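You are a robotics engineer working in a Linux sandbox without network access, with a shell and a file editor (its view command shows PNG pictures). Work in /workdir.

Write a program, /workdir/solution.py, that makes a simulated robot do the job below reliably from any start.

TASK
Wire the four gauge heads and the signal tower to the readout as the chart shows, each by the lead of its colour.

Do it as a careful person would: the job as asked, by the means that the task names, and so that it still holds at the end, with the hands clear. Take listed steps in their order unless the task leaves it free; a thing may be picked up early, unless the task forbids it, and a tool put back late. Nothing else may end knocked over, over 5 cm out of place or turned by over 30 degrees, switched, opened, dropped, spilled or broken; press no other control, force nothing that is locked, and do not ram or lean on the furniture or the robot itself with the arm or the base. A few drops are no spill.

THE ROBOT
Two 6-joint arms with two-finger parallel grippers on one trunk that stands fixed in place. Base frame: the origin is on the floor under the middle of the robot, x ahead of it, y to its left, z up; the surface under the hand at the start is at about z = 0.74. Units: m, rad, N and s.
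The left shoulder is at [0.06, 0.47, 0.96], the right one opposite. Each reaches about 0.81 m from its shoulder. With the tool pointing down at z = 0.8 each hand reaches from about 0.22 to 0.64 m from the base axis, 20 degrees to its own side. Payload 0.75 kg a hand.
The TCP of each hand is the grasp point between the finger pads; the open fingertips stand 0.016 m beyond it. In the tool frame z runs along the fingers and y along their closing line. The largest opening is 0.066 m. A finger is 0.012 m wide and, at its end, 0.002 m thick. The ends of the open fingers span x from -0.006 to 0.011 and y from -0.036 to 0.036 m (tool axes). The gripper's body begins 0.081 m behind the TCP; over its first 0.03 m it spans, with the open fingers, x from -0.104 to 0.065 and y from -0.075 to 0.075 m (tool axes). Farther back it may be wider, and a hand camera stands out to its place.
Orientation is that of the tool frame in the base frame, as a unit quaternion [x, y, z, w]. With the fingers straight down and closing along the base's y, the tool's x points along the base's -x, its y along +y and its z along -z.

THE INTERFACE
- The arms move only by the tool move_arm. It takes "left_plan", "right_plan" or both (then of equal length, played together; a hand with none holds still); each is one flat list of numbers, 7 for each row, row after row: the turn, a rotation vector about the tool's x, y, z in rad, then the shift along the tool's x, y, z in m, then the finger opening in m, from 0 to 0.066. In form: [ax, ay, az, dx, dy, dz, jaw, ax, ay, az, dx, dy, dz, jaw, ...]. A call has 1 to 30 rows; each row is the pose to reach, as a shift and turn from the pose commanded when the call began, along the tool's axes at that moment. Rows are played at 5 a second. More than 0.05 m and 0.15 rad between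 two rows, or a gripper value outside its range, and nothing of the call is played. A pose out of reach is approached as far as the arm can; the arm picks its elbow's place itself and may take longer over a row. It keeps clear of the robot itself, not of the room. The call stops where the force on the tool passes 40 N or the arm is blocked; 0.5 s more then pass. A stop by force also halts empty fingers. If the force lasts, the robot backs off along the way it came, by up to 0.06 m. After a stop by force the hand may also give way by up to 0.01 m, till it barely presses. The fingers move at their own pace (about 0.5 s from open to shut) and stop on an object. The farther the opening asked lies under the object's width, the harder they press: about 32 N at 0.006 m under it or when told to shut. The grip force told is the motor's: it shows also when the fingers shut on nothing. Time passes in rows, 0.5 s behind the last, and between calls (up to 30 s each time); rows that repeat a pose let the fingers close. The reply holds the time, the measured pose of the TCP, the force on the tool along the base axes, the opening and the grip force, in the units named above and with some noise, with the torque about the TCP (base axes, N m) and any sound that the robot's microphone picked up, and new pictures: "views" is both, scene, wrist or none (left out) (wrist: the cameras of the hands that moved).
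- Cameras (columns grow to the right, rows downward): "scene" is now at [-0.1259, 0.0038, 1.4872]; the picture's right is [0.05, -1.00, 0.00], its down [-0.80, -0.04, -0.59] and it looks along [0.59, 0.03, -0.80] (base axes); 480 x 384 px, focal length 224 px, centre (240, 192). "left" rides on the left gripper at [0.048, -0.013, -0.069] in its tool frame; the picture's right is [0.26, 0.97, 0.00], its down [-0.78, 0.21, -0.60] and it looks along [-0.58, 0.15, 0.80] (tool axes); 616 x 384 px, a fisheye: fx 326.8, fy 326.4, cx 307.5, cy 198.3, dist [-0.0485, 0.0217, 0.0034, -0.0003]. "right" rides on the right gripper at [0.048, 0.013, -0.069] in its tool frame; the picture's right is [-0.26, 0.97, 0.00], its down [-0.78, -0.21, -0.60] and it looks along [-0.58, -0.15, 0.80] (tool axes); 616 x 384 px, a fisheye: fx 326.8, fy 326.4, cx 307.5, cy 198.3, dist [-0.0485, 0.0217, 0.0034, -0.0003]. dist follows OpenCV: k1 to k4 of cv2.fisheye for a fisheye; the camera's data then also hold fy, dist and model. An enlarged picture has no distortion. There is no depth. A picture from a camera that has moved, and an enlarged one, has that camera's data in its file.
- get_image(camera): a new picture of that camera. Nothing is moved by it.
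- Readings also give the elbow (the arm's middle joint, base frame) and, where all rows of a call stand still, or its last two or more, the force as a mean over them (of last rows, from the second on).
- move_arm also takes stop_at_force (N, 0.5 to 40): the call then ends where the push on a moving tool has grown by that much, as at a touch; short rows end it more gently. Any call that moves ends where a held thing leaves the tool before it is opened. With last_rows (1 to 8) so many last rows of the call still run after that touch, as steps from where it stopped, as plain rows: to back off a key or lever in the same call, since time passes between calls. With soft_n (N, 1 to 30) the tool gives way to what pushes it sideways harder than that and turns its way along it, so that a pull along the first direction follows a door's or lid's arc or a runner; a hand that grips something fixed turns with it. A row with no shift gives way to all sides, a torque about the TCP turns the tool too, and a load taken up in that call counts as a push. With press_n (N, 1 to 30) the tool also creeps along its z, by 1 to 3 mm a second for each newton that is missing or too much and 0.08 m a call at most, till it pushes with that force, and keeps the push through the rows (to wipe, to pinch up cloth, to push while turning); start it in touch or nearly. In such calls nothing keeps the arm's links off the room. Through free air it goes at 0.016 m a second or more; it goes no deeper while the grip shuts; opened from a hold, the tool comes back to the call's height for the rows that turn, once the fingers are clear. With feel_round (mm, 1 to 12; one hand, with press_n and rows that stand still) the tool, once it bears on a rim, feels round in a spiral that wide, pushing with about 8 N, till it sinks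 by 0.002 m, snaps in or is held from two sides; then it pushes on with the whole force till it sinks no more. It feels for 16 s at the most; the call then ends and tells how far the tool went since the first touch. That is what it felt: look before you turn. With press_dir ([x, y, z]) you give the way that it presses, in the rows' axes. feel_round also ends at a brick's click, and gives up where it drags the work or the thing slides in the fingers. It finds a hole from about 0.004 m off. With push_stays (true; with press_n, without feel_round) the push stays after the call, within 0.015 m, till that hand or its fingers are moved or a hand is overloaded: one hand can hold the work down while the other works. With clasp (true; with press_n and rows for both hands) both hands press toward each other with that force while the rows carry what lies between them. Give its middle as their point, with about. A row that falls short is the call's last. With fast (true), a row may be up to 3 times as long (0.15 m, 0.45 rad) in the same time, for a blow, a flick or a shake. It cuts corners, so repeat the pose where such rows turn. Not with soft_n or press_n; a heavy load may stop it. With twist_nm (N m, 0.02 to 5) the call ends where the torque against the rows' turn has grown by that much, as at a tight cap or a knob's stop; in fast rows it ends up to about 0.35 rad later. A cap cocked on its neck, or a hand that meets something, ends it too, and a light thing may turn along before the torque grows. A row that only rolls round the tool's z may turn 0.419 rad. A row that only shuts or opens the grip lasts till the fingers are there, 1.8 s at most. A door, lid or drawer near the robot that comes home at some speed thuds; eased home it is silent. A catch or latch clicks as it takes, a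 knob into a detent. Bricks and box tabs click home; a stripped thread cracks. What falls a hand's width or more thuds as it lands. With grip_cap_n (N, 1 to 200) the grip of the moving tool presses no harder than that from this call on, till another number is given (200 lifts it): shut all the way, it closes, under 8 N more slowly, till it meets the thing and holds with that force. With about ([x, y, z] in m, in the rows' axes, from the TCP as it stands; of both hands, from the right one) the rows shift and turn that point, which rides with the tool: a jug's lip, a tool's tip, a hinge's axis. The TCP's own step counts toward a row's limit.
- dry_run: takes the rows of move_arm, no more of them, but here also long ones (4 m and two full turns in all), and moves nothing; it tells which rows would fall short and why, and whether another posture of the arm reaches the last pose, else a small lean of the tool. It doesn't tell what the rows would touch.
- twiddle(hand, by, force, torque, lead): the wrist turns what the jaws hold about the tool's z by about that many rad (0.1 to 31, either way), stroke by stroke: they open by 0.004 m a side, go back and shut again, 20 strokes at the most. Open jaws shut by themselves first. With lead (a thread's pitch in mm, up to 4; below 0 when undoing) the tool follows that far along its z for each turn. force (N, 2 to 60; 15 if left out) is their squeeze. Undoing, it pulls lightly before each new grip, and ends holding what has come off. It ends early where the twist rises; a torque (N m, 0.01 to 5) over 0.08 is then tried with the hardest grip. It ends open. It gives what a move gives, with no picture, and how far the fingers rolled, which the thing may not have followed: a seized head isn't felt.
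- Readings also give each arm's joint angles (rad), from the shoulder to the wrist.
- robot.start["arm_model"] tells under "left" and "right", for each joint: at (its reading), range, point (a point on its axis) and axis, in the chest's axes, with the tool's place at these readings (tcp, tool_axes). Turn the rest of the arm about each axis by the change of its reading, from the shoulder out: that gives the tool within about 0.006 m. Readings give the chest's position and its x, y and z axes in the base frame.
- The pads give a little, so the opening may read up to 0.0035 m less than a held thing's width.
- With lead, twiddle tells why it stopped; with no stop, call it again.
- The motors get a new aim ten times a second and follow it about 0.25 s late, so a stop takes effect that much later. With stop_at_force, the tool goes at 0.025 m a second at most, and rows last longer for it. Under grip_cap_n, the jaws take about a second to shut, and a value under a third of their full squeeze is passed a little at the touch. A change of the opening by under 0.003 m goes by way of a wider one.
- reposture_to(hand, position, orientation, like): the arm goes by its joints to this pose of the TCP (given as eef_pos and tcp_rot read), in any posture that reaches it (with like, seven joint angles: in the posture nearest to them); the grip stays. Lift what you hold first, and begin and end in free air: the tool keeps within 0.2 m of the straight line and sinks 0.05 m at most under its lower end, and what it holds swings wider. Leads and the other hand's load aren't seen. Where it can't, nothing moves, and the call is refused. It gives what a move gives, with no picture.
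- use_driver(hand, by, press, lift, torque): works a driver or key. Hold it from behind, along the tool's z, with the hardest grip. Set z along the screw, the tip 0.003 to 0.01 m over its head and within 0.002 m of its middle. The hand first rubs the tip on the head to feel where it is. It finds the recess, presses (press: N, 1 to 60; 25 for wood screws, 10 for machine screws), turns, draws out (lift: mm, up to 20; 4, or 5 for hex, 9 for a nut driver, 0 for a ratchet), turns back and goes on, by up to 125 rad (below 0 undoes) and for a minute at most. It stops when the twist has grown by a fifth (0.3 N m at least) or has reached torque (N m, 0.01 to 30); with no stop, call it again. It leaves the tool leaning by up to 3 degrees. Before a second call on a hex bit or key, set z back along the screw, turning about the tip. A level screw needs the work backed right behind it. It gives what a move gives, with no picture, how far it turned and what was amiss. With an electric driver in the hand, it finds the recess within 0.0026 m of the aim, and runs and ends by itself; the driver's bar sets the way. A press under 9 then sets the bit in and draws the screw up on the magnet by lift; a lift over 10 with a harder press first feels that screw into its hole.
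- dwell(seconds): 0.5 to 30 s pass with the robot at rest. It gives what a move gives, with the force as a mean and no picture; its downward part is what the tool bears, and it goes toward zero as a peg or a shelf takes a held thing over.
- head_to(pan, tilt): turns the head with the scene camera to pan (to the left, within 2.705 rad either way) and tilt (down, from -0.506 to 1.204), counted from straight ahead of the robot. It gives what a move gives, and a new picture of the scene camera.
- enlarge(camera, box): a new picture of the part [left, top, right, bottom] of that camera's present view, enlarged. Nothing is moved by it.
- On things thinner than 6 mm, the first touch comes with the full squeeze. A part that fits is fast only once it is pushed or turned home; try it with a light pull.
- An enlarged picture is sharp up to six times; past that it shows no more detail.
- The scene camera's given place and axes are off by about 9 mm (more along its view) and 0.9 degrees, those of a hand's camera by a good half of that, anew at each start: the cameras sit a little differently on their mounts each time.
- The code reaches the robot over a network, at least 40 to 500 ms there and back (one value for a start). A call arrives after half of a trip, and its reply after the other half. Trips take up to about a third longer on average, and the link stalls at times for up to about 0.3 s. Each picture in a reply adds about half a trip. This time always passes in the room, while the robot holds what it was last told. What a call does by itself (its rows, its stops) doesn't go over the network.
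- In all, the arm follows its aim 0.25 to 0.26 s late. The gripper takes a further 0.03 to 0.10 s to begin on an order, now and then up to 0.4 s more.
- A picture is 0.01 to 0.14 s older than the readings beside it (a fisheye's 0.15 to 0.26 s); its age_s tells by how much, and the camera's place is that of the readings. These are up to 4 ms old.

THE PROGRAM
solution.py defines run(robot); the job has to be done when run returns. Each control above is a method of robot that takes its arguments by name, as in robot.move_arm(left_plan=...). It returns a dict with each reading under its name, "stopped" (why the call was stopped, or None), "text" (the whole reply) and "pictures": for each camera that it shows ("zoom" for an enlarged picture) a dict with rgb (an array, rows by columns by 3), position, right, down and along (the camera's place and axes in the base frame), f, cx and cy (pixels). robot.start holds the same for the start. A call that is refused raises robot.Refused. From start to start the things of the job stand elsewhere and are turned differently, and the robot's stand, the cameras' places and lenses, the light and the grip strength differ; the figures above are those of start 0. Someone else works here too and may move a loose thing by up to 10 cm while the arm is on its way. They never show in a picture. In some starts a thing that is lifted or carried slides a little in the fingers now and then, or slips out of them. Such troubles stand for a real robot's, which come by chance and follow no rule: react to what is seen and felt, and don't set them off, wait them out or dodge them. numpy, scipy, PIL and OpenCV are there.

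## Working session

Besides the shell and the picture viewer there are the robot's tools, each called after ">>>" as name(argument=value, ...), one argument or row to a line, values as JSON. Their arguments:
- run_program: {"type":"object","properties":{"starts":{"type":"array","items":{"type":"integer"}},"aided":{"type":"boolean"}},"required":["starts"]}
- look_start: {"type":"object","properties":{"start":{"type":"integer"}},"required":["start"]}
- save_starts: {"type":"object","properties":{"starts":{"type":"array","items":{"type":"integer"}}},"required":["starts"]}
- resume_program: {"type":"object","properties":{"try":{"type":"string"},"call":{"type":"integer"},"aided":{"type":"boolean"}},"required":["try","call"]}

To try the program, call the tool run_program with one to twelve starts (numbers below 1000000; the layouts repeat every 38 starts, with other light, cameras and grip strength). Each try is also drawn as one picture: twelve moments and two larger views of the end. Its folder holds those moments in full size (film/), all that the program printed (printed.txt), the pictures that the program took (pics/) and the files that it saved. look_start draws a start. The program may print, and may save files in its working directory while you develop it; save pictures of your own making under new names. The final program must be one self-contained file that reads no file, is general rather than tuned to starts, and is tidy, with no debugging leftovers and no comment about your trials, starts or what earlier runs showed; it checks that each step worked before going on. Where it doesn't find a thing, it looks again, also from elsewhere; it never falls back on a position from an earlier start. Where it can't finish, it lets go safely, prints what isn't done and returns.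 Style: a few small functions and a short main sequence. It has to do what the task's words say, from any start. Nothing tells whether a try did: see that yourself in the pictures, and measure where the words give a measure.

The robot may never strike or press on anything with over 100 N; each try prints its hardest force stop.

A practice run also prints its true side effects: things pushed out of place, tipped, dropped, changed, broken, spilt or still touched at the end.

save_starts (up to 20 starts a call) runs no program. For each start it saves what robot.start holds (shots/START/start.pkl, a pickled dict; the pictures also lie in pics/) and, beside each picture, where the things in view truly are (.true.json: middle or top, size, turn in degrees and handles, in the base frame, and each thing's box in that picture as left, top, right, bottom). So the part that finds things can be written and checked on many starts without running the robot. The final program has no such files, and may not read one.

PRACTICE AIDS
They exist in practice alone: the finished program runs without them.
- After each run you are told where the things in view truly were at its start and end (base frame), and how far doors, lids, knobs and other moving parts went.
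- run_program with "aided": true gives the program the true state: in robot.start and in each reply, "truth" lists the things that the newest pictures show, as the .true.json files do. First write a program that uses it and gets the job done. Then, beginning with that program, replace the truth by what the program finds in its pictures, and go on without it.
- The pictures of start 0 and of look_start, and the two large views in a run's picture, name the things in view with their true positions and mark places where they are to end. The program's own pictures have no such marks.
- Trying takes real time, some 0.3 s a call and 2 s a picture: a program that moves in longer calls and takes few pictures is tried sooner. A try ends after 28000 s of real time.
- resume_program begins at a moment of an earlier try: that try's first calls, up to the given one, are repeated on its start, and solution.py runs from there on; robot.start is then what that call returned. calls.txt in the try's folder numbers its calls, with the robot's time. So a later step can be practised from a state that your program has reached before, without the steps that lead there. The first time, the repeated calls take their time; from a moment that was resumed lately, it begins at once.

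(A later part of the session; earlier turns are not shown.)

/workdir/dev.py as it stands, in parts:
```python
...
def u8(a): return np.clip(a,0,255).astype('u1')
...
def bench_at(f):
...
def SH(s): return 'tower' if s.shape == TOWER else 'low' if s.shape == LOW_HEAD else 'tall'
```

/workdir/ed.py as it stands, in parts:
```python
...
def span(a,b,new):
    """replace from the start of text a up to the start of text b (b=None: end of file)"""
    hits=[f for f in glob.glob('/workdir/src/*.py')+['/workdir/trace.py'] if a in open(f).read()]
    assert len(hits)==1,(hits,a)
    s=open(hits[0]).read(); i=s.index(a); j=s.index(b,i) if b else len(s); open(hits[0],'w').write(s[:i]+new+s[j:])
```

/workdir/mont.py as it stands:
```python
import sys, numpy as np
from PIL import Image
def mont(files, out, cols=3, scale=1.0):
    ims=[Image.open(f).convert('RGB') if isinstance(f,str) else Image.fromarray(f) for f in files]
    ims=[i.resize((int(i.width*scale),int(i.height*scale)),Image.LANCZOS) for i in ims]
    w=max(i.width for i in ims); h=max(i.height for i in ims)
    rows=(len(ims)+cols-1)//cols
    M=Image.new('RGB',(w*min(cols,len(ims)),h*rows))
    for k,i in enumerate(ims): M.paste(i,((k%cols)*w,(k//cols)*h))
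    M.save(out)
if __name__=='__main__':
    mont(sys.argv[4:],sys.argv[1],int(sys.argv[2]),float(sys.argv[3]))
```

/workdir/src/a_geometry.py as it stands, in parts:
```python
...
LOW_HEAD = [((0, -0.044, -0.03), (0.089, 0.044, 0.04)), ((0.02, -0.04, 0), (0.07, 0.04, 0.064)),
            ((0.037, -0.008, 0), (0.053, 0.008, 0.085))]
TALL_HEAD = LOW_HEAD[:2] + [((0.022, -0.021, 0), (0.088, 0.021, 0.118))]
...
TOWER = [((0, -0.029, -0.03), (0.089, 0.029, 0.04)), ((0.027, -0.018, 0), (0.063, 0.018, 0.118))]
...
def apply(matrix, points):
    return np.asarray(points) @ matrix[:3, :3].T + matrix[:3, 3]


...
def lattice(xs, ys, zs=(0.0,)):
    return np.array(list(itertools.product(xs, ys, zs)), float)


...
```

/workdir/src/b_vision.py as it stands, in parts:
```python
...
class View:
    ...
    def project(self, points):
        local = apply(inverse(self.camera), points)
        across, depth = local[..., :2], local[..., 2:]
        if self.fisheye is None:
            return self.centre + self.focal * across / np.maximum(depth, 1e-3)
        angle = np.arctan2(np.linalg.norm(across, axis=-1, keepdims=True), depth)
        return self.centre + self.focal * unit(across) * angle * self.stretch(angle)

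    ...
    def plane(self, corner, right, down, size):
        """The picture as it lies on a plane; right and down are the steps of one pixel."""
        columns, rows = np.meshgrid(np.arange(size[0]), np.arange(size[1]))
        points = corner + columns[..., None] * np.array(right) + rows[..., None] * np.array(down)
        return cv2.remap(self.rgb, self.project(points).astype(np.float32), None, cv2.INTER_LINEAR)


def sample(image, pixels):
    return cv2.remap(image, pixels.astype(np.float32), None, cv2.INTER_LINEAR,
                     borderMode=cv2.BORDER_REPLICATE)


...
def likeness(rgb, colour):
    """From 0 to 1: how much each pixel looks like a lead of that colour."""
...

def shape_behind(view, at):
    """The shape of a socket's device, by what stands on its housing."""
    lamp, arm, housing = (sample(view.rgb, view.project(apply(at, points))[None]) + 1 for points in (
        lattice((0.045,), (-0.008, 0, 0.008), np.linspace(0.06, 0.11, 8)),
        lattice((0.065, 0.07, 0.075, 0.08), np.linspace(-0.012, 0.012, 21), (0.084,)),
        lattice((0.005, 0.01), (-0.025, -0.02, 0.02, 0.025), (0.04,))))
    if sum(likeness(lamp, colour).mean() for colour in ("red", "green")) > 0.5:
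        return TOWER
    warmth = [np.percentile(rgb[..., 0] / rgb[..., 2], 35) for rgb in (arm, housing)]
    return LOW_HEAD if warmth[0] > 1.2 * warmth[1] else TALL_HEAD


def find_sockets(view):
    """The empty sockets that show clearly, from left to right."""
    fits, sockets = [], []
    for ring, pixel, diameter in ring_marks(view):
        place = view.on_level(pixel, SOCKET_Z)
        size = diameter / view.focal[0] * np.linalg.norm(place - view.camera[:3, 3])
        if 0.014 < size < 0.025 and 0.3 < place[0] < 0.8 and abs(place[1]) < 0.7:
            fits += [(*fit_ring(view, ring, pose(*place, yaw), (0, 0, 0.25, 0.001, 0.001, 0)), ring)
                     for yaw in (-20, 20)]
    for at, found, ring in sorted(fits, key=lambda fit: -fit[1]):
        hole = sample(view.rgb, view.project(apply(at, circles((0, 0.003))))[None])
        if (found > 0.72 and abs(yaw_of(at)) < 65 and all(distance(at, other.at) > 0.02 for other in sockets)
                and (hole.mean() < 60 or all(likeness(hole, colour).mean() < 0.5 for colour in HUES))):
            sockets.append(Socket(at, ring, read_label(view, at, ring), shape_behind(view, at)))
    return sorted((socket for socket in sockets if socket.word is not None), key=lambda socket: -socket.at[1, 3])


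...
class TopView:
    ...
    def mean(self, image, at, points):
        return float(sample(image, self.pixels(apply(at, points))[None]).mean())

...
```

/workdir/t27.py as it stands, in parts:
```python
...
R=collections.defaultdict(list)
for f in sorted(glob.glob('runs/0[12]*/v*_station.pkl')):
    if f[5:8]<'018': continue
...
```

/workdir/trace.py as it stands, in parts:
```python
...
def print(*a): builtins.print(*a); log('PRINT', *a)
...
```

```bash
cd /workdir && cat dev.py crop.py trace.py t23.py; ls runs/027_start8 | head -30
```

```text
import glob, pickle, time, sys
exec(''.join(open(f).read() for f in sorted(glob.glob('/workdir/src/*.py'))))
from mont import mont
np.set_printoptions(precision=3,suppress=True,linewidth=170)
def u8(a): return np.clip(a,0,255).astype('u1')
def g3(a): return np.dstack([u8(a*255)]*3)
def load(f):
    d,*rest=pickle.load(open(f,'rb')); v=View.__new__(View); v.__dict__.update(d); v.rgb=cv2.imdecode(d['rgb'],1).astype('f4'); return (v,*rest)
def bench_at(f):
    import os
    v,st=load(f)
    class R:
        start=pickle.load(open(os.path.dirname(f)+'/start.pkl','rb'))
        def head_to(s,**k): return s.start
    b=Bench(R()); b.photograph=lambda *a: v
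    S=sorted([Socket(x[0],(PORT_RING,HEAD_RING)[x[1]-1],x[2],x[3] if isinstance(x[3],list) else TOWER if x[-2]=='black' else shape_behind(v,x[0]),*x[-2:]) for x in st['sockets']],key=lambda s:-s.at[1,3])
    b.ports=[s for s in S if s.ring is PORT_RING]; b.heads=[s for s in S if s.ring is HEAD_RING]; b.align_ports(b.ports)
    for a,e,m in zip(b.arms,st['errors'],st['mounts']): a.errors,a.mount=e,m
    return b,v
def P(m):
    y, r, t = Rotation.from_matrix(m[:3, :3]).as_euler('ZXY', degrees=True)
    return '(%.0f %.0f %.0f y%.0f r%.0f t%.0f)' % (*m[:3, 3] * 1e3, y, r, -t)
def M(m): return m and ' '.join([m.pick.arm.side,m.plug.colour,P(m.pick.at),P(m.pick.grip),m.action.__name__,'%.1f'%m.cost,P(m.place.at)])
def station(s,kind='station'):
    fs=sorted(glob.glob('/workdir/runs/*_start%d/v*_%s.pkl'%(s,kind)),key=lambda f:(f.split('/')[-2],-int(f.split('/')[-1][1:4])))
    fs=[f for f in fs if f.split('/')[-2][:3]>='015']
    return bench_at(fs[-1])
def SH(s): return 'tower' if s.shape == TOWER else 'low' if s.shape == LOW_HEAD else 'tall'
import cv2,numpy as np,sys,glob
ims=[]
for a in sys.argv[1:]:
    d,n,side=a.split(':'); fs=sorted(glob.glob('runs/%s/v*_survey.jpg'%d.replace('_','_start'))); i=cv2.imread(fs[int(n)]); w=i.shape[1]
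    i=i[-620:-120,:800] if side=='l' else i[-620:-120,w-800:]
    i=i.copy(); cv2.putText(i,a,(5,490),0,0.7,(255,255,255),2); ims.append(i)
if len(ims)%2: ims.append(ims[0]*0)
cv2.imwrite('tmp/m.png',np.vstack([np.hstack(ims[k:k+2]) for k in range(0,len(ims),2)]))


# ================================================================ DEV TRACE (not in the final file)
import pickle, time, traceback, builtins
np.set_printoptions(precision=1, suppress=True, linewidth=200)
_out = open('out.txt', 'w'); _S = {'n': 0, 'img': 0, 't': time.time(), 'last': {}}
def log(*a): builtins.print('[%d]' % _S['n'], *a, file=_out, flush=True)
def print(*a): builtins.print(*a); log('PRINT', *a)
def P(m):
    y, r, t = Rotation.from_matrix(m[:3, :3]).as_euler('ZXY', degrees=True)
    return '(%.1f %.1f %.1f y%.1f r%.1f t%.1f)' % (*m[:3, 3] * 1e3, y, r, -t)
def SH(s): return 'tower' if s.shape == TOWER else 'low' if s.shape == LOW_HEAD else 'tall'
def save(name, rgb):
    _S['img'] += 1; f = 'v%03d_%s.jpg' % (_S['img'], name)
    cv2.imwrite(f, np.clip(rgb, 0, 255).astype('u1')[..., ::-1], [cv2.IMWRITE_JPEG_QUALITY, 92]); return f
def dump(f, view, *rest):
    d = dict(view.__dict__); d['rgb'] = cv2.imencode('.jpg', np.clip(view.rgb, 0, 255).astype('u1'), [cv2.IMWRITE_JPEG_QUALITY, 97, cv2.IMWRITE_JPEG_SAMPLING_FACTOR, cv2.IMWRITE_JPEG_SAMPLING_FACTOR_444])[1]
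    pickle.dump((d, *rest), open(f[:-4] + '.pkl', 'wb'))
def overlay(view, at, pts):
    im = np.clip(view.rgb, 0, 255).astype('u1').copy()
    for p in np.clip(view.project(apply(at, pts)), -1e4, 1e4): cv2.circle(im, tuple(int(x * 8) for x in p), 9, (255, 0, 255), -1, cv2.LINE_AA, 3)
    return im
def wrap(owner, name):
    def deco(f):
        old = owner[name] if isinstance(owner, dict) else getattr(owner, name)
        new = lambda *a, **k: f(old, *a, **k)
        owner.__setitem__(name, new) if isinstance(owner, dict) else setattr(owner, name, new)
    return deco
G = globals()
class Proxy:
    def __init__(s, r): s.r = r; s.start = r.start; s.Refused = r.Refused
    def __getattr__(s, n):
        def call(**k):
            try: o = getattr(s.r, n)(**k)
            except s.r.Refused as e: log('REFUSED', n, e); raise
            _S['n'] += 1; _S['last'].update(o)
            extra = [l for l in o.get('text', '').split('\n') if l and not l.startswith(('left_', 'right_', 'left joints', 'right joints', 'chest', 'head pan', 'time', 'stops so far'))]
            if extra and n not in ('enlarge', 'get_image', 'reposture_to', 'head_to') or 'heard' in o.get('text', ''): log('TEXT', n, extra)
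            return o
        return call
@wrap(G, 'fit_plug')
def _(old, view, colour, guess, spread):
    at, f = old(view, colour, guess, spread)
    if view.rgb.shape[1] < 700 and view.fisheye is None:
        n = save(colour, overlay(view, at, circles((0, PLUG_RADIUS), (-BODY, PLUG_RADIUS), (PIN, .004), (-BODY - BOOT, .0032))[::3])); dump(n, view, colour, guess, spread, at, _S['arm'].hand)
        log('  plug', n, P(at), 'd', P(inverse(guess) @ at), 'f %.2f' % f, 'hand in plug', P(inverse(at) @ _S['arm'].hand))
    return at, f
@wrap(G, 'fit_ring')
def _(old, view, ring, guess, spread):
    at, f = old(view, ring, guess, spread)
    if view.rgb.shape[1] < 700 and view.fisheye is None and spread[5]:
        n = save('ring', overlay(view, at, circles(*[(0, r) for r, _ in ring])[::3])); dump(n, view, len(ring), guess, spread, at, _S['arm'].hand)
        log('  ring%d' % len(ring), n, P(at), 'd', P(inverse(guess) @ at), 'f %.2f' % f)
    return at, f
@wrap(Arm, 'follow')
def _(old, arm, path, learn=0.0, push=(0, 0, 0)):
    _S['arm'] = arm; old(arm, path, learn, push)
    log('    go', arm.side[0], len(path), P(path[-1]), 'err', (arm.hand - path[-1])[:3, 3] * 1e3, 'F', _S['last'][arm.side + '_force'], arm.opening, 'push %.0f' % np.linalg.norm(push[:2]) if any(push) else '')
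@wrap(Bench, 'photograph')
def _(old, b, *a):
    v = old(b, *a); _S['view'] = v; _S['bench'] = b; return v
def state(b): return {'sockets': [(s.at.copy(), len(s.ring), s.word, s.shape, s.colour, s.done) for s in b.sockets], 'errors': [a.errors for a in b.arms], 'mounts': [a.mount for a in b.arms], 'cam': b.camera_error}
@wrap(G, 'read_station')
def _(old, b):
    try: old(b)
    finally: dump(save('station', _S['view'].rgb), _S['view'], state(b))
    log('SOCKETS', [(s.colour, SH(s), P(s.at)) for s in sorted(b.sockets, key=lambda s: -s.at[1, 3])])
    log('CAL cam', np.degrees(b.camera_error[:3]), b.camera_error[3:] * 1e3, *[(np.degrees(a.errors[:6]), a.errors[6:9] * 1e3, np.degrees(a.errors[9:]), a.mount[:3, 3] * 1e3) for a in b.arms])
@wrap(G, 'adjust')
def _(old, b, sightings):
    old(b, sightings)
    log('  adjust', ' '.join('%d:%.2f' % (len(m), np.degrees(max(np.linalg.norm(unit(apply(inverse(a.camera_at(q)), s.at[:3, 3])) - r) for r, s in m))) for a, q, m in sightings))
@wrap(Bench, 'survey')
def _(old, b):
    old(b); v = _S['view']; im = np.clip(v.rgb, 0, 255).astype('u1').copy()
    for p in b.plugs: cv2.arrowedLine(im, *[tuple(map(int, x)) for x in v.project(apply(p.at, [(-BODY, 0, 0), (PIN, 0, 0)]))], (255, 0, 255), 1, cv2.LINE_AA)
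    for s in b.sockets: cv2.line(im, *[tuple(map(int, x)) for x in v.project(apply(s.at, [(-.04, 0, 0), (0, 0, 0)]))], (0, 255, 255) if s.done else (255, 128, 0), 1, cv2.LINE_AA)
    n = save('survey', im); dump(n, v, state(b)); log('SURVEY', n, 'done', sum(s.done for s in b.sockets), 'plugs', len(b.plugs), 't %.0f' % (time.time() - _S['t']))
@wrap(G, 'find_sockets')
def _(old, view):
    r = old(view)
    if view.rgb.shape[1] < 700: n = save('search', view.rgb); dump(n, view); log('  search', n, [(len(s.ring), SH(s), P(s.at)) for s in r])
    return r
@wrap(G, 'assign_colours')
def _(old, b, chart):
    log('CHART', list(chart)); old(b, chart)
@wrap(G, 'carry_out')
def _(old, b, m):
    log('MOVE', m.pick.arm.side, m.plug.colour, P(m.pick.at), 'grip', P(m.pick.grip), m.action.__name__, P(m.place.at), 'costs %.1f %.1f %.1f tangle %.2f' % (m.cost, m.pick.cost, m.place.cost, tangle(m.plug))); return old(b, m)
@wrap(G, 'enter')
def _(old, m, held, nudge):
    r = old(m, held, nudge); log('  ENTER', r, P(inverse(m.socket.at) @ m.place.arm.hand @ held)); return r
@wrap(G, 'push_home')
def _(old, m, held):
    arm, socket = m.place.arm, m.socket; n = _S['n']
    try: return old(m, held)
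    finally: log('  HOME', socket.colour, len(socket.ring), arm.side, P(inverse(socket.at) @ arm.hand @ held), arm.clicked, _S['n'] - n, _S['last'][arm.side + '_force'])
@wrap(G, 'walk_head')
def _(old, b, w, hold):
    log('SHOVE', w.head.colour, P(w.head.at), '->', P(w.to), len(w.steps), 'steps', P(hold.grip), 'trouble', *['%s %.1f>%.1f' % (h.colour, trouble(b, h, {}), trouble(b, h, {w.head: w.to})) for h in b.heads]); old(b, w, hold)
@wrap(G, 'swing')
def _(old, arm, head, foot, angle):
    want = head.at @ swung(foot, angle)
    try: old(arm, head, foot, angle)
    finally: log('  SWING', foot[:2] * 1e3, '%.0f' % np.degrees(angle), P(head.at), 'off', P(inverse(want) @ head.at))
@wrap(G, 'search_heads')
def _(old, b):
    old(b)
    if any(h.origin is not None and straying(h, h.at) > 0.25 for h in b.heads): log('HEADS', *['%s %s %.2f;' % (h.colour, P(h.at), straying(h, h.at)) for h in b.heads if straying(h, h.at) > 0.25])
@wrap(G, 'run')
def _(old, robot):
    pickle.dump(robot.start, open('start.pkl', 'wb'))
    try: old(Proxy(robot))
    except Exception as e: print('CRASH', repr(e)); log(traceback.format_exc())
    log('END t %.0f' % (time.time() - _S['t']), _S['last'].get('time_s'))
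from dev import *
_a=arrange
def _ar(b,h):
    g=_a(b,h); print("      goals",[(k.colour,P(v),"%.2f"%straying(k,v)) for k,v in g.items()],"%.1f"%total_trouble(b,h,g,0)); return g
choose_walk.__globals__["arrange"]=_ar
for s in map(int,sys.argv[1:]):
    try: b,v=station(s)
    except Exception as e: print(s,'none'); continue
    for h in b.heads: h.origin=h.at.copy()
    b.top=b.note_plugs(v)
    b.courses={c:course(b.loose(c)) for c in COLOURS if len(b.loose(c))==2}
    print(s,' '.join('%s/%s %.1f'%(h.colour,SH(h),trouble(b,h,{})) for h in b.heads),flush=True)
    for it in range(6):
        t=time.time(); walk=None
        for head in b.heads:
            amiss=trouble(b,head,{})
            if walk:=amiss>3.5 and choose_walk(b,head): break
        dt=time.time()-t
        if not walk:
            if dt>1: print('    none %.0fs'%dt)
            break
        print('   ',walk.head.colour,P(walk.head.at),'->',P(walk.to),P(cheapest(handle_holds(b,walk.head,walk.poses)).grip),len(walk.steps),'steps stray %.2f'%straying(walk.head,walk.to),'%.0fs'%dt,end=' ')
        walk.head.at=walk.to; walk.head.patience-=1
        print(' '.join('%s %.1f'%(h.colour,trouble(b,h,{})) for h in b.heads),flush=True)
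calls.txt
film
film.png
out.txt
pics
printed.txt
solution.py
start.pkl
v001_search.jpg
v001_search.pkl
v002_station.jpg
v002_station.pkl
v003_survey.jpg
v003_survey.pkl
v004_survey.jpg
v004_survey.pkl
v005_survey.jpg
v005_survey.pkl
v006_survey.jpg
v006_survey.pkl
v007_survey.jpg
v007_survey.pkl
v008_survey.jpg
v008_survey.pkl
v009_survey.jpg
v009_survey.pkl
v010_survey.jpg
v010_survey.pkl
v011_survey.jpg
v011_survey.pkl
```

```bash
cd /workdir && cat > t28.py <<'E'
from dev import *
import collections
ims=collections.defaultdict(list)
seen=set()
for f in sorted(glob.glob('runs/0[12]*/v*_station.pkl'),reverse=True):
    if f[5:8]<'018': continue
    s=f.split('/')[1].split('start')[1]
    if s in seen: continue
    seen.add(s)
    try: b,v=bench_at(f)
    except Exception: continue
    for h in b.heads:
        if h.colour=='black': continue
        at=h.at; st=0.001
        im=u8(v.plane(apply(at,(0.04,0.05,0.15)),-st*at[:3,1],(0,0,-st),(100,170))).copy()
        cv2.putText(im,s+SH(h)[0],(2,12),0,0.45,(255,0,255),1)
        ims[h.colour].append(im)
rows=[]
for c in ('yellow','blue','green','red'):
    L=ims[c]+[ims[c][0]*0]*(28-len(ims[c]))
    rows+= [np.hstack(L[:14]),np.hstack(L[14:28])]
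cv2.imwrite('tmp/m.png',np.vstack(rows)[...,::-1])
E
python3 t28.py
```

```text
(no output)
```

View /workdir/tmp/m.png

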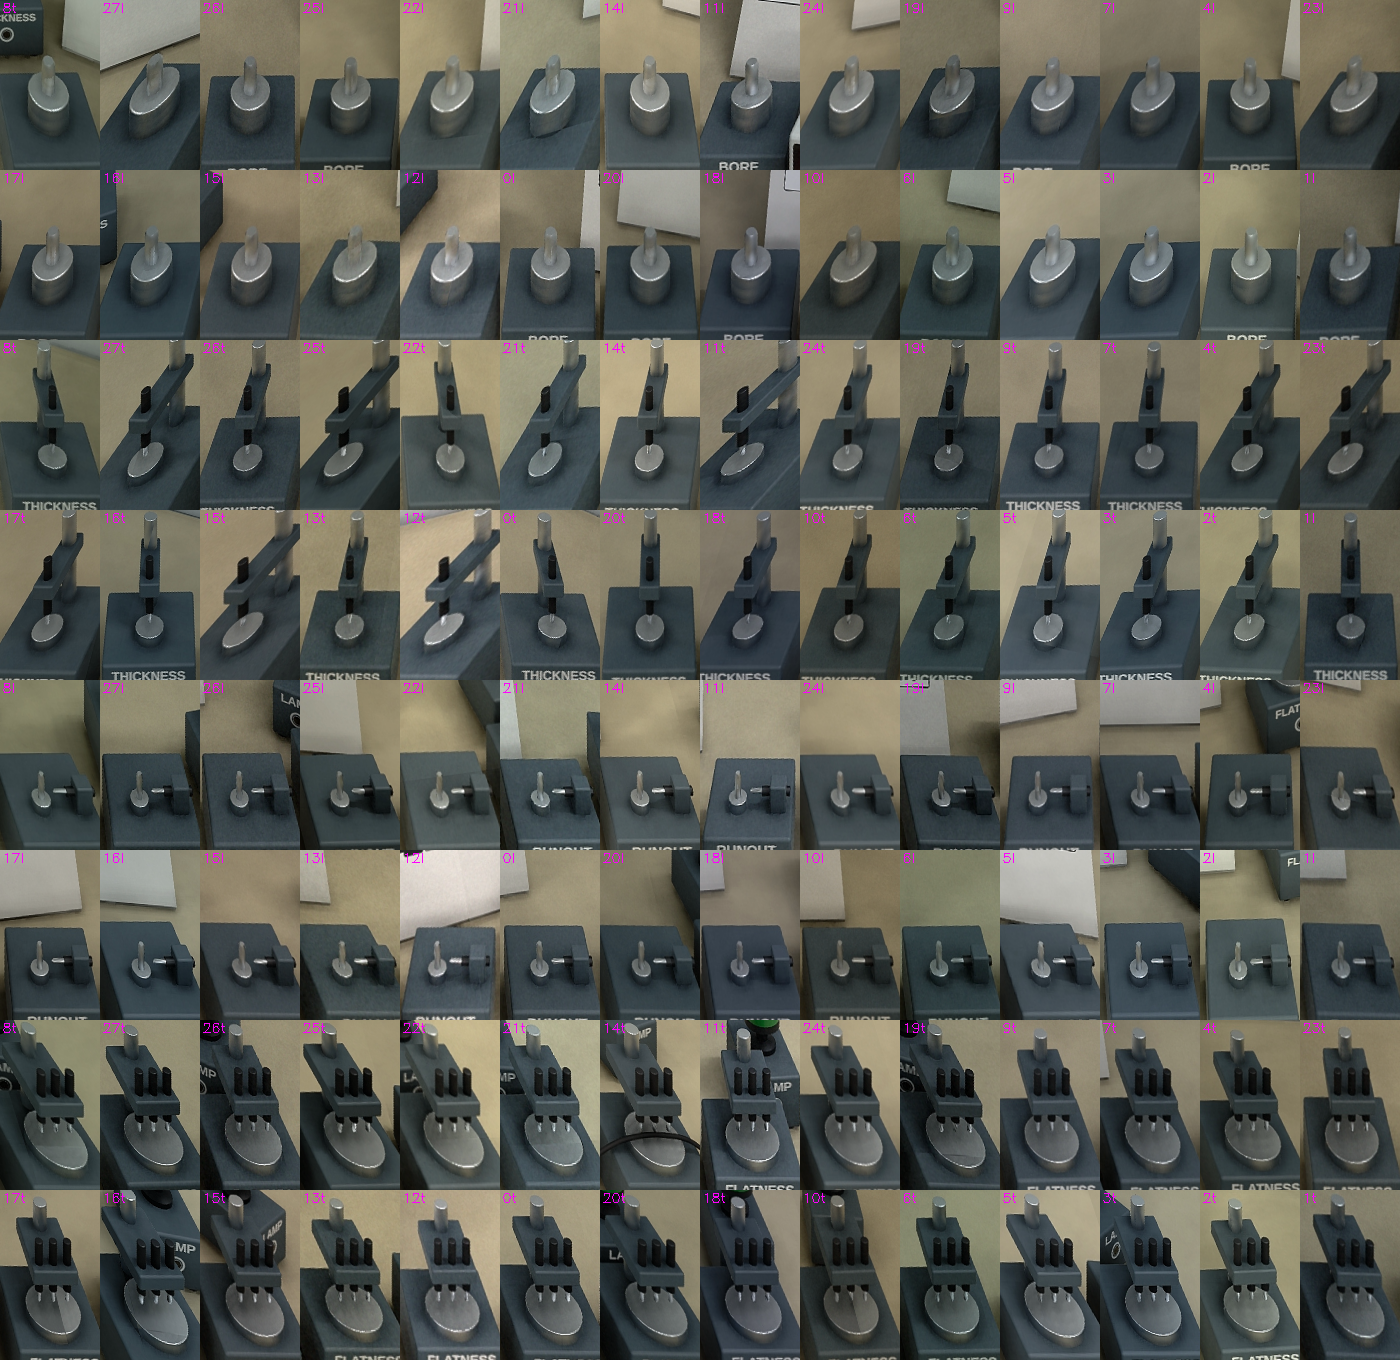

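```bash
cd /workdir && cat > t27.py <<'E'
from dev import *
import collections
R=collections.defaultdict(list)
def feats(v,at):
    def S(p): return sample(v.rgb,v.project(apply(at,p))[None])[0]+1
    hs=S(lattice((0.005, 0.01), (-0.025, -0.02, 0.02, 0.025), (0.04,)))
    out=[]
    for x,zs in ((0.04,(0.09,0.094,0.098)),(0.036,(0.094,0.098,0.102))):
        p=S(lattice((x,),np.linspace(-.006,.006,13),zs)).max(1)
        out.append(np.percentile(p,15)/np.median(hs.max(1)))
    return out
for f in sorted(glob.glob('runs/0[12]*/v*_station.pkl')):
    if f[5:8]<'018': continue
    try: b,v=bench_at(f)
    except Exception: continue
    for h in b.heads:
        if h.colour=='black': continue
        R[h.colour].append((f[5:-17].replace('_start','_'),SH(h),*feats(v,h.at)))
for c in R:
    print(c,[(r[0],r[1]) for r in R[c] if (r[1]=='low')!=(c in('yellow','green'))])
    for k in (2,3): 
        s=sorted(R[c],key=lambda r:r[k]); print('   ',[(r[0],round(float(r[k]),2)) for r in s[:3]+s[-3:]])
E
python3 t27.py
```

```text
blue [('020_1', 'low'), ('026_26', 'low')]
    [('019_27', 0.18), ('027_27', 0.19), ('026_19', 0.19), ('027_11', 0.36), ('018_11', 0.36), ('023_11', 0.37)]
    [('019_27', 0.19), ('027_27', 0.19), ('027_25', 0.19), ('023_22', 0.33), ('018_11', 0.33), ('027_11', 0.34)]
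yellow [('018_8', 'tall'), ('027_8', 'tall')]
    [('019_27', 0.67), ('027_27', 0.7), ('020_18', 1.15), ('023_10', 1.83), ('018_10', 1.83), ('024_4', 1.87)]
    [('019_27', 0.58), ('027_27', 0.59), ('023_18', 1.15), ('018_10', 1.86), ('024_4', 1.88), ('019_23', 1.89)]
green []
    [('024_16', 0.72), ('018_16', 0.73), ('024_4', 0.94), ('027_25', 2.15), ('018_12', 2.3), ('024_12', 2.31)]
    [('018_16', 0.74), ('024_16', 0.75), ('024_4', 0.94), ('027_25', 2.16), ('018_12', 2.32), ('024_12', 2.33)]
red []
    [('024_16', 0.14), ('018_16', 0.14), ('026_19', 0.14), ('018_9', 0.38), ('024_12', 0.39), ('018_12', 0.39)]
    [('018_16', 0.12), ('024_16', 0.13), ('026_19', 0.14), ('024_12', 0.39), ('018_10', 0.39), ('023_10', 0.39)]
```

```bash
cd /workdir && cat > tmp/e.py <<'E'
from ed import *
span('def shape_behind','def find_sockets','''def shape_behind(view, at):
    """The shape of a socket's device, by what stands on its housing: a lamp, a black probe or neither."""
    lamp, probe, housing = (sample(view.rgb, view.project(apply(at, points))[None]) for points in (
        lattice((0.045,), (-0.008, 0, 0.008), np.linspace(0.06, 0.11, 8)),
        lattice((0.04,), np.linspace(-0.006, 0.006, 13), (0.09, 0.094, 0.098)),
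        lattice((0.005, 0.01), (-0.025, -0.02, 0.02, 0.025), (0.04,))))
    if sum(likeness(lamp, colour).mean() for colour in ("red", "green")) > 0.5:
        return TOWER
    return TALL_HEAD if np.percentile(probe.max(2), 15) < 0.52 * np.median(housing.max(2)) else LOW_HEAD


''')
E
PYTHONPATH=. python3 tmp/e.py; python3 t27.py | grep -v '^    '; grep -h "search v" runs/02[3-7]*/out.txt | grep -o "(2, '[a-z]*', '([0-9. -]*" | head -40; cat ed.py
```

```text
blue [('020_1', 'low'), ('026_26', 'low')]
yellow [('027_8', 'tall')]
green []
red []
(2, 'tall', '(549.7 -177.0 770.0 
(2, 'tower', '(635.3 -330.6 770.0 
(2, 'tower', '(659.9 -340.3 770.0 
(2, 'tower', '(691.4 -244.8 770.0 
(2, 'tower', '(706.0 -257.3 770.0 
(2, 'tower', '(651.3 -329.8 770.0 
(2, 'tower', '(665.1 -344.8 770.0 
(2, 'tower', '(623.1 -302.5 770.0 
(2, 'tower', '(645.9 -328.1 770.0 
(2, 'tower', '(629.6 -417.5 770.0 
(2, 'tower', '(628.6 -414.8 770.0 
(2, 'tower', '(629.5 -415.0 770.0 
(2, 'tower', '(629.2 -415.0 770.0 
(2, 'tower', '(633.2 -416.5 770.0 
(2, 'tower', '(662.2 -418.5 770.0 
(2, 'tower', '(667.4 -429.5 770.0 
(2, 'low', '(547.5 -236.6 770.0 
(2, 'tower', '(600.8 -337.2 770.0 
(2, 'tall', '(462.8 -287.6 770.0 
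(2, 'tower', '(581.6 -362.3 770.0 
(2, 'tower', '(610.5 -383.3 770.0 
(2, 'tower', '(589.7 -391.5 770.0 
(2, 'tower', '(626.3 -461.4 770.0 
(2, 'tower', '(646.6 -369.5 770.0 
(2, 'tower', '(527.4 -376.0 770.0 
(2, 'tower', '(548.5 -387.5 770.0 
(2, 'tower', '(622.5 -300.6 770.0 
(2, 'low', '(547.9 -237.8 770.0 
(2, 'tower', '(601.3 -337.5 770.0 
(2, 'tower', '(604.1 -353.7 770.0 
(2, 'low', '(547.4 -236.5 770.0 
(2, 'low', '(548.4 -237.7 770.0 
(2, 'low', '(519.7 -327.9 770.0 
(2, 'low', '(547.7 -239.2 770.0 
(2, 'tall', '(518.8 -330.0 770.0 
(2, 'low', '(547.5 -236.8 770.0 
(2, 'low', '(548.0 -238.1 770.0 
(2, 'tall', '(520.6 -324.5 770.0 
(2, 'low', '(548.8 -235.5 770.0 
(2, 'tall', '(519.6 -325.0 770.0 
import glob
def rep(a,b,n=1):
    hits=[f for f in glob.glob('/workdir/src/*.py')+['/workdir/trace.py'] if a in open(f).read()]
    assert sum(open(f).read().count(a) for f in hits)==n,(hits,a)
    for f in hits: s=open(f).read(); open(f,'w').write(s.replace(a,b))
def span(a,b,new):
    """replace from the start of text a up to the start of text b (b=None: end of file)"""
    hits=[f for f in glob.glob('/workdir/src/*.py')+['/workdir/trace.py'] if a in open(f).read()]
    assert len(hits)==1,(hits,a)
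    s=open(hits[0]).read(); i=s.index(a); j=s.index(b,i) if b else len(s); open(hits[0],'w').write(s[:i]+new+s[j:])
```

```bash
cd /workdir && for r in runs/02[567]_*; do echo "== $r"; grep -E "SOCKETS|SHOVE|HEADS" $r/out.txt | sed -e "s/.*SOCKETS.*\(('green', 'low'.*\)/\1/" | cut -c1-260 | awk '/HEADS/{h=$0;next}{print}END{print h}'; done
```

```text
== runs/025_start24

== runs/026_start19
('green', 'low', '(530.1 -199.9 770.0 y0.5 r0.0 t-0.0)'), ('black', 'tower', '(622.5 -300.6 770.0 y-17.3 r0.0 t-0.0)'), ('red', 'tall', '(496.9 -313.4 770.0 y3.1 r0.0 t-0.0)')]
[66] SHOVE blue (483.3 335.5 770.0 y16.4 r0.0 t-0.0) -> (516.4 307.5 770.0 y16.4 r0.0 t-0.0) 2 steps (-5.0 0.0 -10.0 y-0.0 r0.0 t-0.0) trouble blue 33.0>3.7 yellow 0.0>0.0 green 0.1>0.1 red 0.0>0.0 black 38.3>38.3
[98] SHOVE black (622.5 -300.6 770.0 y-17.3 r0.0 t-0.0) -> (652.8 -338.4 770.0 y5.2 r0.0 t-0.0) 3 steps (1.8 0.0 -11.0 y-0.0 r0.0 t36.0) trouble blue 3.8>3.8 yellow 0.0>0.0 green 0.1>0.1 red 0.0>0.0 black 38.3>24.0
[132] SHOVE red (497.0 -313.4 770.0 y2.0 r0.0 t-0.0) -> (486.2 -293.2 770.0 y-13.0 r0.0 t-0.0) 3 steps (-5.0 0.0 -10.0 y-0.0 r0.0 t-0.0) trouble blue 4.0>4.0 yellow 0.0>0.0 green 0.1>0.1 red 0.0>0.5 black 24.6>4.4
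[494] HEADS blue (515.9 306.8 770.2 y15.3 r0.0 t-0.0) 1.01; red (486.7 -294.1 769.2 y-12.6 r0.0 t-0.0) 0.65; black (652.5 -336.8 768.1 y3.4 r0.0 t-0.0) 0.88;
== runs/026_start21
('green', 'low', '(547.9 -237.8 770.0 y-3.9 r0.0 t-0.0)'), ('black', 'tower', '(601.3 -337.5 770.0 y-8.2 r0.0 t-0.0)'), ('red', 'tall', '(480.4 -349.9 770.0 y-3.0 r0.0 t-0.0)')]
[68] SHOVE black (601.3 -337.5 770.0 y-8.2 r0.0 t-0.0) -> (606.8 -389.6 770.0 y14.3 r0.0 t-0.0) 2 steps (-2.8 0.0 -10.8 y-0.0 r0.0 t12.0) trouble blue 0.0>0.0 yellow 0.0>0.0 green 0.6>0.6 red 33.0>33.0 black 36.1>27.5
[98] SHOVE black (604.1 -353.7 770.0 y8.1 r0.0 t-0.0) -> (621.0 -408.3 770.0 y23.1 r0.0 t-0.0) 3 steps (-0.5 0.0 -11.2 y-0.0 r0.0 t24.0) trouble blue 0.0>0.0 yellow 0.0>0.0 green 0.6>0.6 red 33.0>33.0 black 36.4>9.2
[130] SHOVE black (619.9 -408.2 770.0 y22.4 r0.0 t-0.0) -> (613.4 -398.8 770.0 y14.9 r0.0 t-0.0) 1 steps (-0.5 0.0 -11.2 y-0.0 r0.0 t24.0) trouble blue 0.0>0.0 yellow 0.0>0.0 green 0.6>0.6 red 33.0>33.0 black 9.1>25.4
[152] SHOVE red (480.4 -349.9 770.0 y-3.1 r0.0 t-0.0) -> (521.4 -331.3 770.0 y-10.6 r0.0 t-0.0) 3 steps (-5.0 0.0 -10.0 y-0.0 r0.0 t-0.0) trouble blue 0.0>0.0 yellow 0.0>0.0 green 0.6>0.2 red 33.0>13.4 black 25.5>10.8
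[187] SHOVE black (614.3 -398.9 770.0 y14.8 r0.0 t-0.0) -> (614.8 -410.3 770.0 y22.3 r0.0 t-0.0) 1 steps (-0.5 0.0 -11.2 y-0.0 r0.0 t24.0) trouble blue 0.0>0.0 yellow 0.0>0.0 green 0.2>0.2 red 11.4>11.4 black 9.9>8.8
[261] SHOVE black (614.2 -412.0 771.2 y21.7 r0.0 t-0.0) -> (646.6 -364.2 771.2 y14.2 r0.0 t-0.0) 6 steps (-0.5 0.0 -11.2 y-0.0 r0.0 t24.0) trouble blue 0.0>0.0 yellow 0.0>0.0 green 0.2>0.2 red 25.1>25.1 black 8.5>4.4
[389] SHOVE red (518.1 -326.2 770.0 y-11.3 r0.0 t-0.0) -> (523.2 -357.7 770.0 y11.2 r0.0 t-0.0) 2 steps (-5.0 0.0 -10.0 y-0.0 r0.0 t-0.0) trouble blue 0.0>0.0 yellow 0.0>0.0 green 0.5>0.5 red 22.8>3.5 black 13.3>13.3
[416] SHOVE red (528.5 -361.3 770.0 y9.5 r0.0 t-0.0) -> (522.3 -350.9 770.0 y2.0 r0.0 t-0.0) 1 steps (-5.0 0.0 -10.0 y-0.0 r0.0 t-0.0) trouble blue 0.0>0.0 yellow 0.0>0.0 green 0.2>0.2 red 6.5>3.6 black 13.3>13.3
[483] SHOVE red (515.8 -334.0 770.0 y-7.2 r0.0 t-0.0) -> (524.1 -366.1 770.0 y7.8 r0.0 t-0.0) 2 steps (-5.0 0.0 -10.0 y-0.0 r0.0 t-0.0) trouble blue 0.0>0.0 yellow 0.0>0.0 green 0.2>0.2 red 22.5>4.4 black 13.3>13.3
[511] SHOVE red (519.7 -364.3 770.0 y7.3 r0.0 t-0.0) -> (519.8 -343.7 770.0 y7.3 r0.0 t-0.0) 2 steps (-5.0 0.0 -10.0 y-0.0 r0.0 t-0.0) trouble blue 0.0>0.0 yellow 0.0>0.0 green 0.2>0.2 red 5.4>3.7 black 13.3>13.3
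[922] HEADS red (520.6 -343.6 770.4 y7.7 r0.0 t-0.0) 0.99; black (659.6 -409.0 770.0 y-18.6 r0.0 t-0.0) 2.26;
== runs/026_start24
('green', 'low', '(527.4 -187.7 770.0 y1.8 r0.0 t-0.0)'), ('red', 'tall', '(518.3 -298.3 770.0 y0.4 r0.0 t-0.0)'), ('black', 'tower', '(501.0 -386.4 770.0 y-18.1 r0.0 t-0.0)')]
[63] SHOVE blue (515.8 370.4 770.0 y12.5 r0.0 t-0.0) -> (545.8 369.1 770.0 y-2.5 r0.0 t-0.0) 2 steps (-5.0 0.0 -10.0 y-0.0 r0.0 t-0.0) trouble blue 31.3>1.7 yellow 0.0>0.0 green 0.0>0.0 red 0.0>0.0 black 0.0>0.0
[409] HEADS blue (543.4 369.7 769.2 y-2.4 r0.0 t-0.0) 0.71;
== runs/026_start26
('green', 'low', '(480.2 -191.5 770.0 y-5.8 r0.0 t-0.0)'), ('black', 'tower', '(629.3 -285.1 770.0 y-33.4 r0.0 t-0.0)'), ('red', 'tall', '(500.2 -302.3 770.0 y-1.8 r0.0 t-0.0)')]
[63] SHOVE red (500.2 -302.3 770.0 y-2.4 r0.0 t-0.0) -> (486.6 -308.9 770.0 y-17.4 r0.0 t-0.0) 2 steps (-5.0 0.0 -10.0 y-0.0 r0.0 t-0.0) trouble blue 0.0>0.0 yellow 0.0>0.0 green 0.0>0.0 black 32.1>24.0 red 0.0>0.5
[93] SHOVE black (629.2 -285.2 770.0 y-32.7 r0.0 t-0.0) -> (664.5 -291.3 770.0 y-47.7 r0.0 t-0.0) 3 steps (1.6 0.9 -11.0 y30.0 r0.0 t36.0) trouble blue 0.0>0.0 yellow 0.0>0.0 green 0.0>0.0 black 24.0>2.4 red 0.5>0.5
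[127] SHOVE red (486.4 -307.8 770.0 y-17.1 r0.0 t-0.0) -> (476.5 -305.4 770.0 y-17.1 r0.0 t-0.0) 2 steps (-5.0 0.0 -10.0 y-0.0 r0.0 t-0.0) trouble blue 0.0>0.0 yellow 0.0>0.0 green 0.0>0.0 black 4.2>2.7 red 0.5>0.5
[1809] HEADS black (665.2 -294.3 771.3 y-46.5 r0.0 t-0.0) 0.79; red (475.9 -305.2 770.0 y-17.8 r0.0 t-0.0) 0.71;
== runs/027_start11
('green', 'low', '(577.1 -73.0 770.0 y-11.9 r0.0 t-0.0)'), ('red', 'tall', '(578.0 -197.7 770.0 y-2.2 r0.0 t-0.0)'), ('black', 'tower', '(690.8 -245.3 770.0 y1.5 r0.0 t-0.0)')]
[64] SHOVE red (578.0 -197.7 770.0 y-2.7 r0.0 t-0.0) -> (547.9 -196.2 770.0 y12.3 r0.0 t-0.0) 2 steps (-0.5 0.0 -11.2 y-0.0 r0.0 t24.0) trouble blue 0.0>0.0 yellow 0.2>0.2 green 0.2>0.2 red 0.0>1.3 black 27.2>1.1
[569] HEADS red (547.1 -194.7 769.1 y11.0 r0.0 t-0.0) 0.80;
== runs/027_start14
('green', 'low', '(518.0 -283.0 770.0 y-7.3 r0.0 t-0.0)'), ('red', 'tall', '(462.1 -397.6 770.0 y-2.8 r0.0 t-0.0)'), ('black', 'tower', '(626.3 -461.3 770.0 y14.8 r0.0 t-0.0)')]

== runs/027_start21
('green', 'low', '(545.6 -235.4 770.0 y-3.7 r0.0 t-0.0)'), ('black', 'tower', '(599.9 -334.6 770.0 y-7.7 r0.0 t-0.0)'), ('red', 'tall', '(478.8 -347.5 770.0 y-3.1 r0.0 t-0.0)')]
[68] SHOVE black (599.9 -334.6 770.0 y-7.7 r0.0 t-0.0) -> (606.5 -403.5 770.0 y14.8 r0.0 t-0.0) 3 steps (-0.5 0.0 -11.2 y-0.0 r0.0 t24.0) trouble blue 0.0>0.0 yellow 0.0>0.0 green 0.6>0.6 red 33.0>33.0 black 36.1>11.8
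[100] SHOVE black (607.2 -402.7 770.0 y14.4 r0.0 t-0.0) -> (617.1 -380.7 770.0 y14.4 r0.0 t-0.0) 2 steps (-0.5 0.0 -11.2 y-0.0 r0.0 t24.0) trouble blue 0.0>0.0 yellow 0.0>0.0 green 0.6>0.6 red 33.0>33.0 black 12.4>26.1
[127] SHOVE red (478.8 -347.5 770.0 y-2.9 r0.0 t-0.0) -> (444.0 -348.0 770.0 y19.6 r0.0 t-0.0) 2 steps (-5.0 0.0 -10.0 y-0.0 r0.0 t-0.0) trouble blue 0.0>0.0 yellow 0.0>0.0 green 0.6>0.7 red 33.0>30.8 black 26.6>2.5
[182] SHOVE black (617.7 -377.5 769.7 y14.2 r0.0 t-0.0) -> (622.4 -343.0 769.7 y-15.8 r0.0 t-0.0) 2 steps (-0.5 0.0 -11.2 y-0.0 r0.0 t24.0) trouble blue 0.0>0.0 yellow 0.0>0.0 green 0.7>0.7 red 35.4>35.4 black 2.5>27.3
[209] SHOVE red (447.5 -354.5 770.0 y19.8 r0.0 t-0.0) -> (458.9 -399.3 770.0 y-25.2 r0.0 t-0.0) 4 steps (-5.0 0.0 -10.0 y-0.0 r0.0 t-0.0) trouble blue 0.0>0.0 yellow 0.0>0.0 green 0.7>0.3 red 35.4>10.7 black 27.0>1.1
[231] SHOVE red (441.0 -322.4 770.0 y-3.2 r0.0 t-0.0) -> (431.7 -386.6 770.0 y-25.7 r0.0 t-0.0) 3 steps (-5.0 0.0 -10.0 y-0.0 r0.0 t-0.0) trouble blue 0.0>0.0 yellow 0.0>0.0 green 1.3>0.3 red 37.5>11.0 black 27.1>0.9
[263] SHOVE red (429.3 -386.2 770.0 y-26.6 r0.0 t-0.0) -> (519.2 -362.3 770.0 y3.4 r0.0 t-0.0) 4 steps (-5.0 0.0 -10.0 y-0.0 r0.0 t-0.0) trouble blue 0.0>0.0 yellow 0.0>0.0 green 0.3>0.3 red 44.2>2.9 black 0.8>38.2
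[300] SHOVE red (514.0 -362.0 770.0 y1.0 r0.0 t-0.0) -> (442.0 -381.2 770.0 y-36.5 r0.0 t-0.0) 3 steps (-5.0 0.0 -10.0 y-0.0 r0.0 t-0.0) trouble blue 0.0>0.0 yellow 0.0>0.0 green 0.3>0.3 red 1.6>10.7 black 38.0>1.3
[333] SHOVE red (442.2 -378.1 770.0 y-38.7 r0.0 t-0.0) -> (509.6 -410.8 770.0 y-46.2 r0.0 t-0.0) 4 steps (-5.0 0.0 -10.0 y-0.0 r0.0 t-0.0) trouble blue 0.0>0.0 yellow 0.0>0.0 green 0.3>0.3 red 43.6>13.1 black 1.4>0.6
[752] HEADS red (508.0 -407.1 769.5 y-45.1 r0.0 t-0.0) 2.10; black (621.2 -344.8 769.9 y-15.7 r0.0 t-0.0) 0.60;
== runs/027_start22
('green', 'low', '(442.5 -235.5 770.0 y-7.0 r0.0 t-0.0)'), ('red', 'tall', '(464.7 -352.9 770.0 y-1.2 r0.0 t-0.0)'), ('black', 'tower', '(581.6 -361.3 770.0 y5.5 r0.0 t-0.0)')]
[61] SHOVE blue (426.4 320.7 770.0 y38.2 r0.0 t-0.0) -> (448.7 341.6 770.0 y23.2 r0.0 t-0.0) 2 steps (-5.0 0.0 -10.0 y-0.0 r0.0 t-0.0) trouble blue 29.6>0.9 yellow 0.0>0.0 green 0.0>0.0 red 0.1>0.1 black 36.6>36.6
[90] SHOVE black (581.6 -361.3 770.0 y5.5 r0.0 t-0.0) -> (581.3 -416.0 770.0 y28.0 r0.0 t-0.0) 2 steps (-2.8 0.0 -10.8 y-0.0 r0.0 t12.0) trouble blue 1.1>1.1 yellow 0.0>0.0 green 0.0>0.0 red 0.0>0.0 black 36.7>2.3
[574] HEADS blue (447.2 342.1 769.0 y24.1 r0.0 t-0.0) 0.67; black (584.4 -417.3 771.1 y27.2 r0.0 t-0.0) 0.93;
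== runs/027_start25
('green', 'low', '(522.4 -194.3 770.0 y2.1 r0.0 t-0.0)'), ('red', 'tall', '(504.6 -306.1 770.0 y6.1 r0.0 t-0.0)'), ('black', 'tower', '(518.7 -401.7 770.0 y-3.3 r0.0 t-0.0)')]

== runs/027_start26
('green', 'low', '(482.2 -191.6 770.0 y-5.8 r0.0 t-0.0)'), ('black', 'tower', '(632.0 -285.2 770.0 y-33.4 r0.0 t-0.0)'), ('red', 'tall', '(502.6 -302.6 770.0 y-1.7 r0.0 t-0.0)')]
[63] SHOVE red (502.6 -302.6 770.0 y-2.3 r0.0 t-0.0) -> (478.3 -307.8 770.0 y-24.8 r0.0 t-0.0) 2 steps (-5.0 0.0 -10.0 y-0.0 r0.0 t-0.0) trouble blue 0.0>0.0 yellow 0.0>0.0 green 0.0>0.0 black 32.1>23.8 red 0.0>2.2
[93] SHOVE red (480.2 -303.1 770.0 y-25.3 r0.0 t-0.0) -> (500.9 -318.8 770.0 y-17.8 r0.0 t-0.0) 2 steps (-5.0 0.0 -10.0 y-0.0 r0.0 t-0.0) trouble blue 0.0>0.0 yellow 0.0>0.0 green 0.0>0.0 black 23.8>23.8 red 2.4>0.5
[122] SHOVE black (631.9 -285.3 770.0 y-32.5 r0.0 t-0.0) -> (674.9 -270.9 770.0 y-47.5 r0.0 t-0.0) 2 steps (1.6 0.9 -11.0 y30.0 r0.0 t36.0) trouble blue 0.0>0.0 yellow 0.0>0.0 green 0.0>0.0 black 23.8>2.6 red 0.5>0.5
[151] SHOVE black (641.1 -235.2 770.0 y-46.0 r0.0 t-0.0) -> (664.1 -278.9 770.0 y-53.5 r0.0 t-0.0) 4 steps (1.6 0.9 -11.0 y30.0 r0.0 t36.0) trouble blue 0.0>0.0 yellow 0.0>0.0 green 0.0>0.0 black 25.3>2.5 red 0.5>0.5
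[557] SHOVE black (662.0 -278.2 770.0 y-51.7 r0.0 t-0.0) -> (674.0 -277.5 770.0 y-51.7 r0.0 t-0.0) 2 steps (1.6 0.9 -11.0 y30.0 r0.0 t36.0) trouble blue 0.0>0.0 yellow 0.0>0.0 green 0.0>0.0 black 3.6>2.0 red 0.5>0.5
[1637] HEADS black (672.9 -277.4 770.0 y-52.3 r0.0 t-0.0) 0.78; red (501.7 -318.8 770.8 y-18.0 r0.0 t-0.0) 0.68;
== runs/027_start27
('green', 'low', '(460.5 -237.1 770.0 y-10.6 r0.0 t-0.0)'), ('red', 'tall', '(496.2 -362.2 770.0 y-1.3 r0.0 t-0.0)'), ('black', 'tower', '(440.3 -459.9 770.0 y2.6 r0.0 t-0.0)')]

== runs/027_start8
('green', 'low', '(495.8 -280.2 770.0 y-0.1 r0.0 t-0.0)'), ('black', 'tower', '(590.8 -392.6 770.0 y-10.8 r0.0 t-0.0)'), ('red', 'tall', '(465.5 -396.1 770.0 y1.8 r0.0 t-0.0)')]
[64] SHOVE yellow (508.2 114.9 770.0 y25.9 r0.0 t-0.0) -> (509.5 95.7 770.0 y10.9 r0.0 t-0.0) 2 steps (1.8 0.0 -11.0 y-0.0 r0.0 t36.0) trouble blue 27.3>1.8 yellow 0.0>0.6 green 0.0>0.0 red 0.8>0.8 black 39.1>39.1
[83] SHOVE yellow (508.3 114.8 770.0 y25.8 r0.0 t-0.0) -> (509.5 95.6 770.0 y10.8 r0.0 t-0.0) 2 steps (1.8 0.0 -11.0 y-0.0 r0.0 t36.0) trouble blue 27.3>1.8 yellow 0.0>0.6 green 0.0>0.0 red 0.8>0.8 black 39.1>39.1
[102] SHOVE yellow (508.4 114.4 770.0 y26.4 r0.0 t-0.0) -> (509.9 95.2 770.0 y11.4 r0.0 t-0.0) 2 steps (1.8 0.0 -11.0 y-0.0 r0.0 t36.0) trouble blue 27.3>1.8 yellow 0.0>0.6 green 0.0>0.0 red 0.8>0.8 black 39.1>39.1
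[121] SHOVE yellow (508.4 114.4 770.0 y26.3 r0.0 t-0.0) -> (509.9 95.2 770.0 y11.3 r0.0 t-0.0) 2 steps (1.8 0.0 -11.0 y-0.0 r0.0 t36.0) trouble blue 27.3>1.8 yellow 0.0>0.6 green 0.0>0.0 red 0.8>0.8 black 39.1>39.1
[140] SHOVE yellow (508.6 114.1 770.0 y27.1 r0.0 t-0.0) -> (510.3 95.0 770.0 y12.1 r0.0 t-0.0) 2 steps (1.8 0.0 -11.0 y-0.0 r0.0 t36.0) trouble blue 27.3>1.9 yellow 0.0>0.5 green 0.0>0.0 red 0.8>0.8 black 39.1>39.1
[159] SHOVE yellow (508.7 114.0 770.0 y27.0 r0.0 t-0.0) -> (510.3 94.9 770.0 y12.0 r0.0 t-0.0) 2 steps (1.8 0.0 -11.0 y-0.0 r0.0 t36.0) trouble blue 27.3>1.9 yellow 0.0>0.6 green 0.0>0.0 red 0.8>0.8 black 39.1>39.1
[178] SHOVE black (590.8 -392.6 770.0 y-10.8 r0.0 t-0.0) -> (619.1 -440.7 770.0 y11.7 r0.0 t-0.0) 2 steps (-0.5 0.0 -11.2 y-0.0 r0.0 t24.0) trouble blue 27.3>27.3 yellow 0.0>0.0 green 0.0>0.0 red 0.8>0.8 black 39.1>4.6
[208] SHOVE red (465.5 -396.1 770.0 y2.0 r0.0 t-0.0) -> (483.9 -379.9 770.0 y2.0 r0.0 t-0.0) 3 steps (-5.0 0.0 -10.0 y-0.0 r0.0 t-0.0) trouble blue 27.2>27.2 yellow 0.0>0.0 green 0.0>0.0 red 0.8>0.4 black 4.7>2.7
[542] HEADS red (484.7 -379.5 771.1 y2.6 r0.0 t-0.0) 0.60; black (618.2 -444.8 773.6 y11.6 r0.0 t-0.0) 1.03;
```

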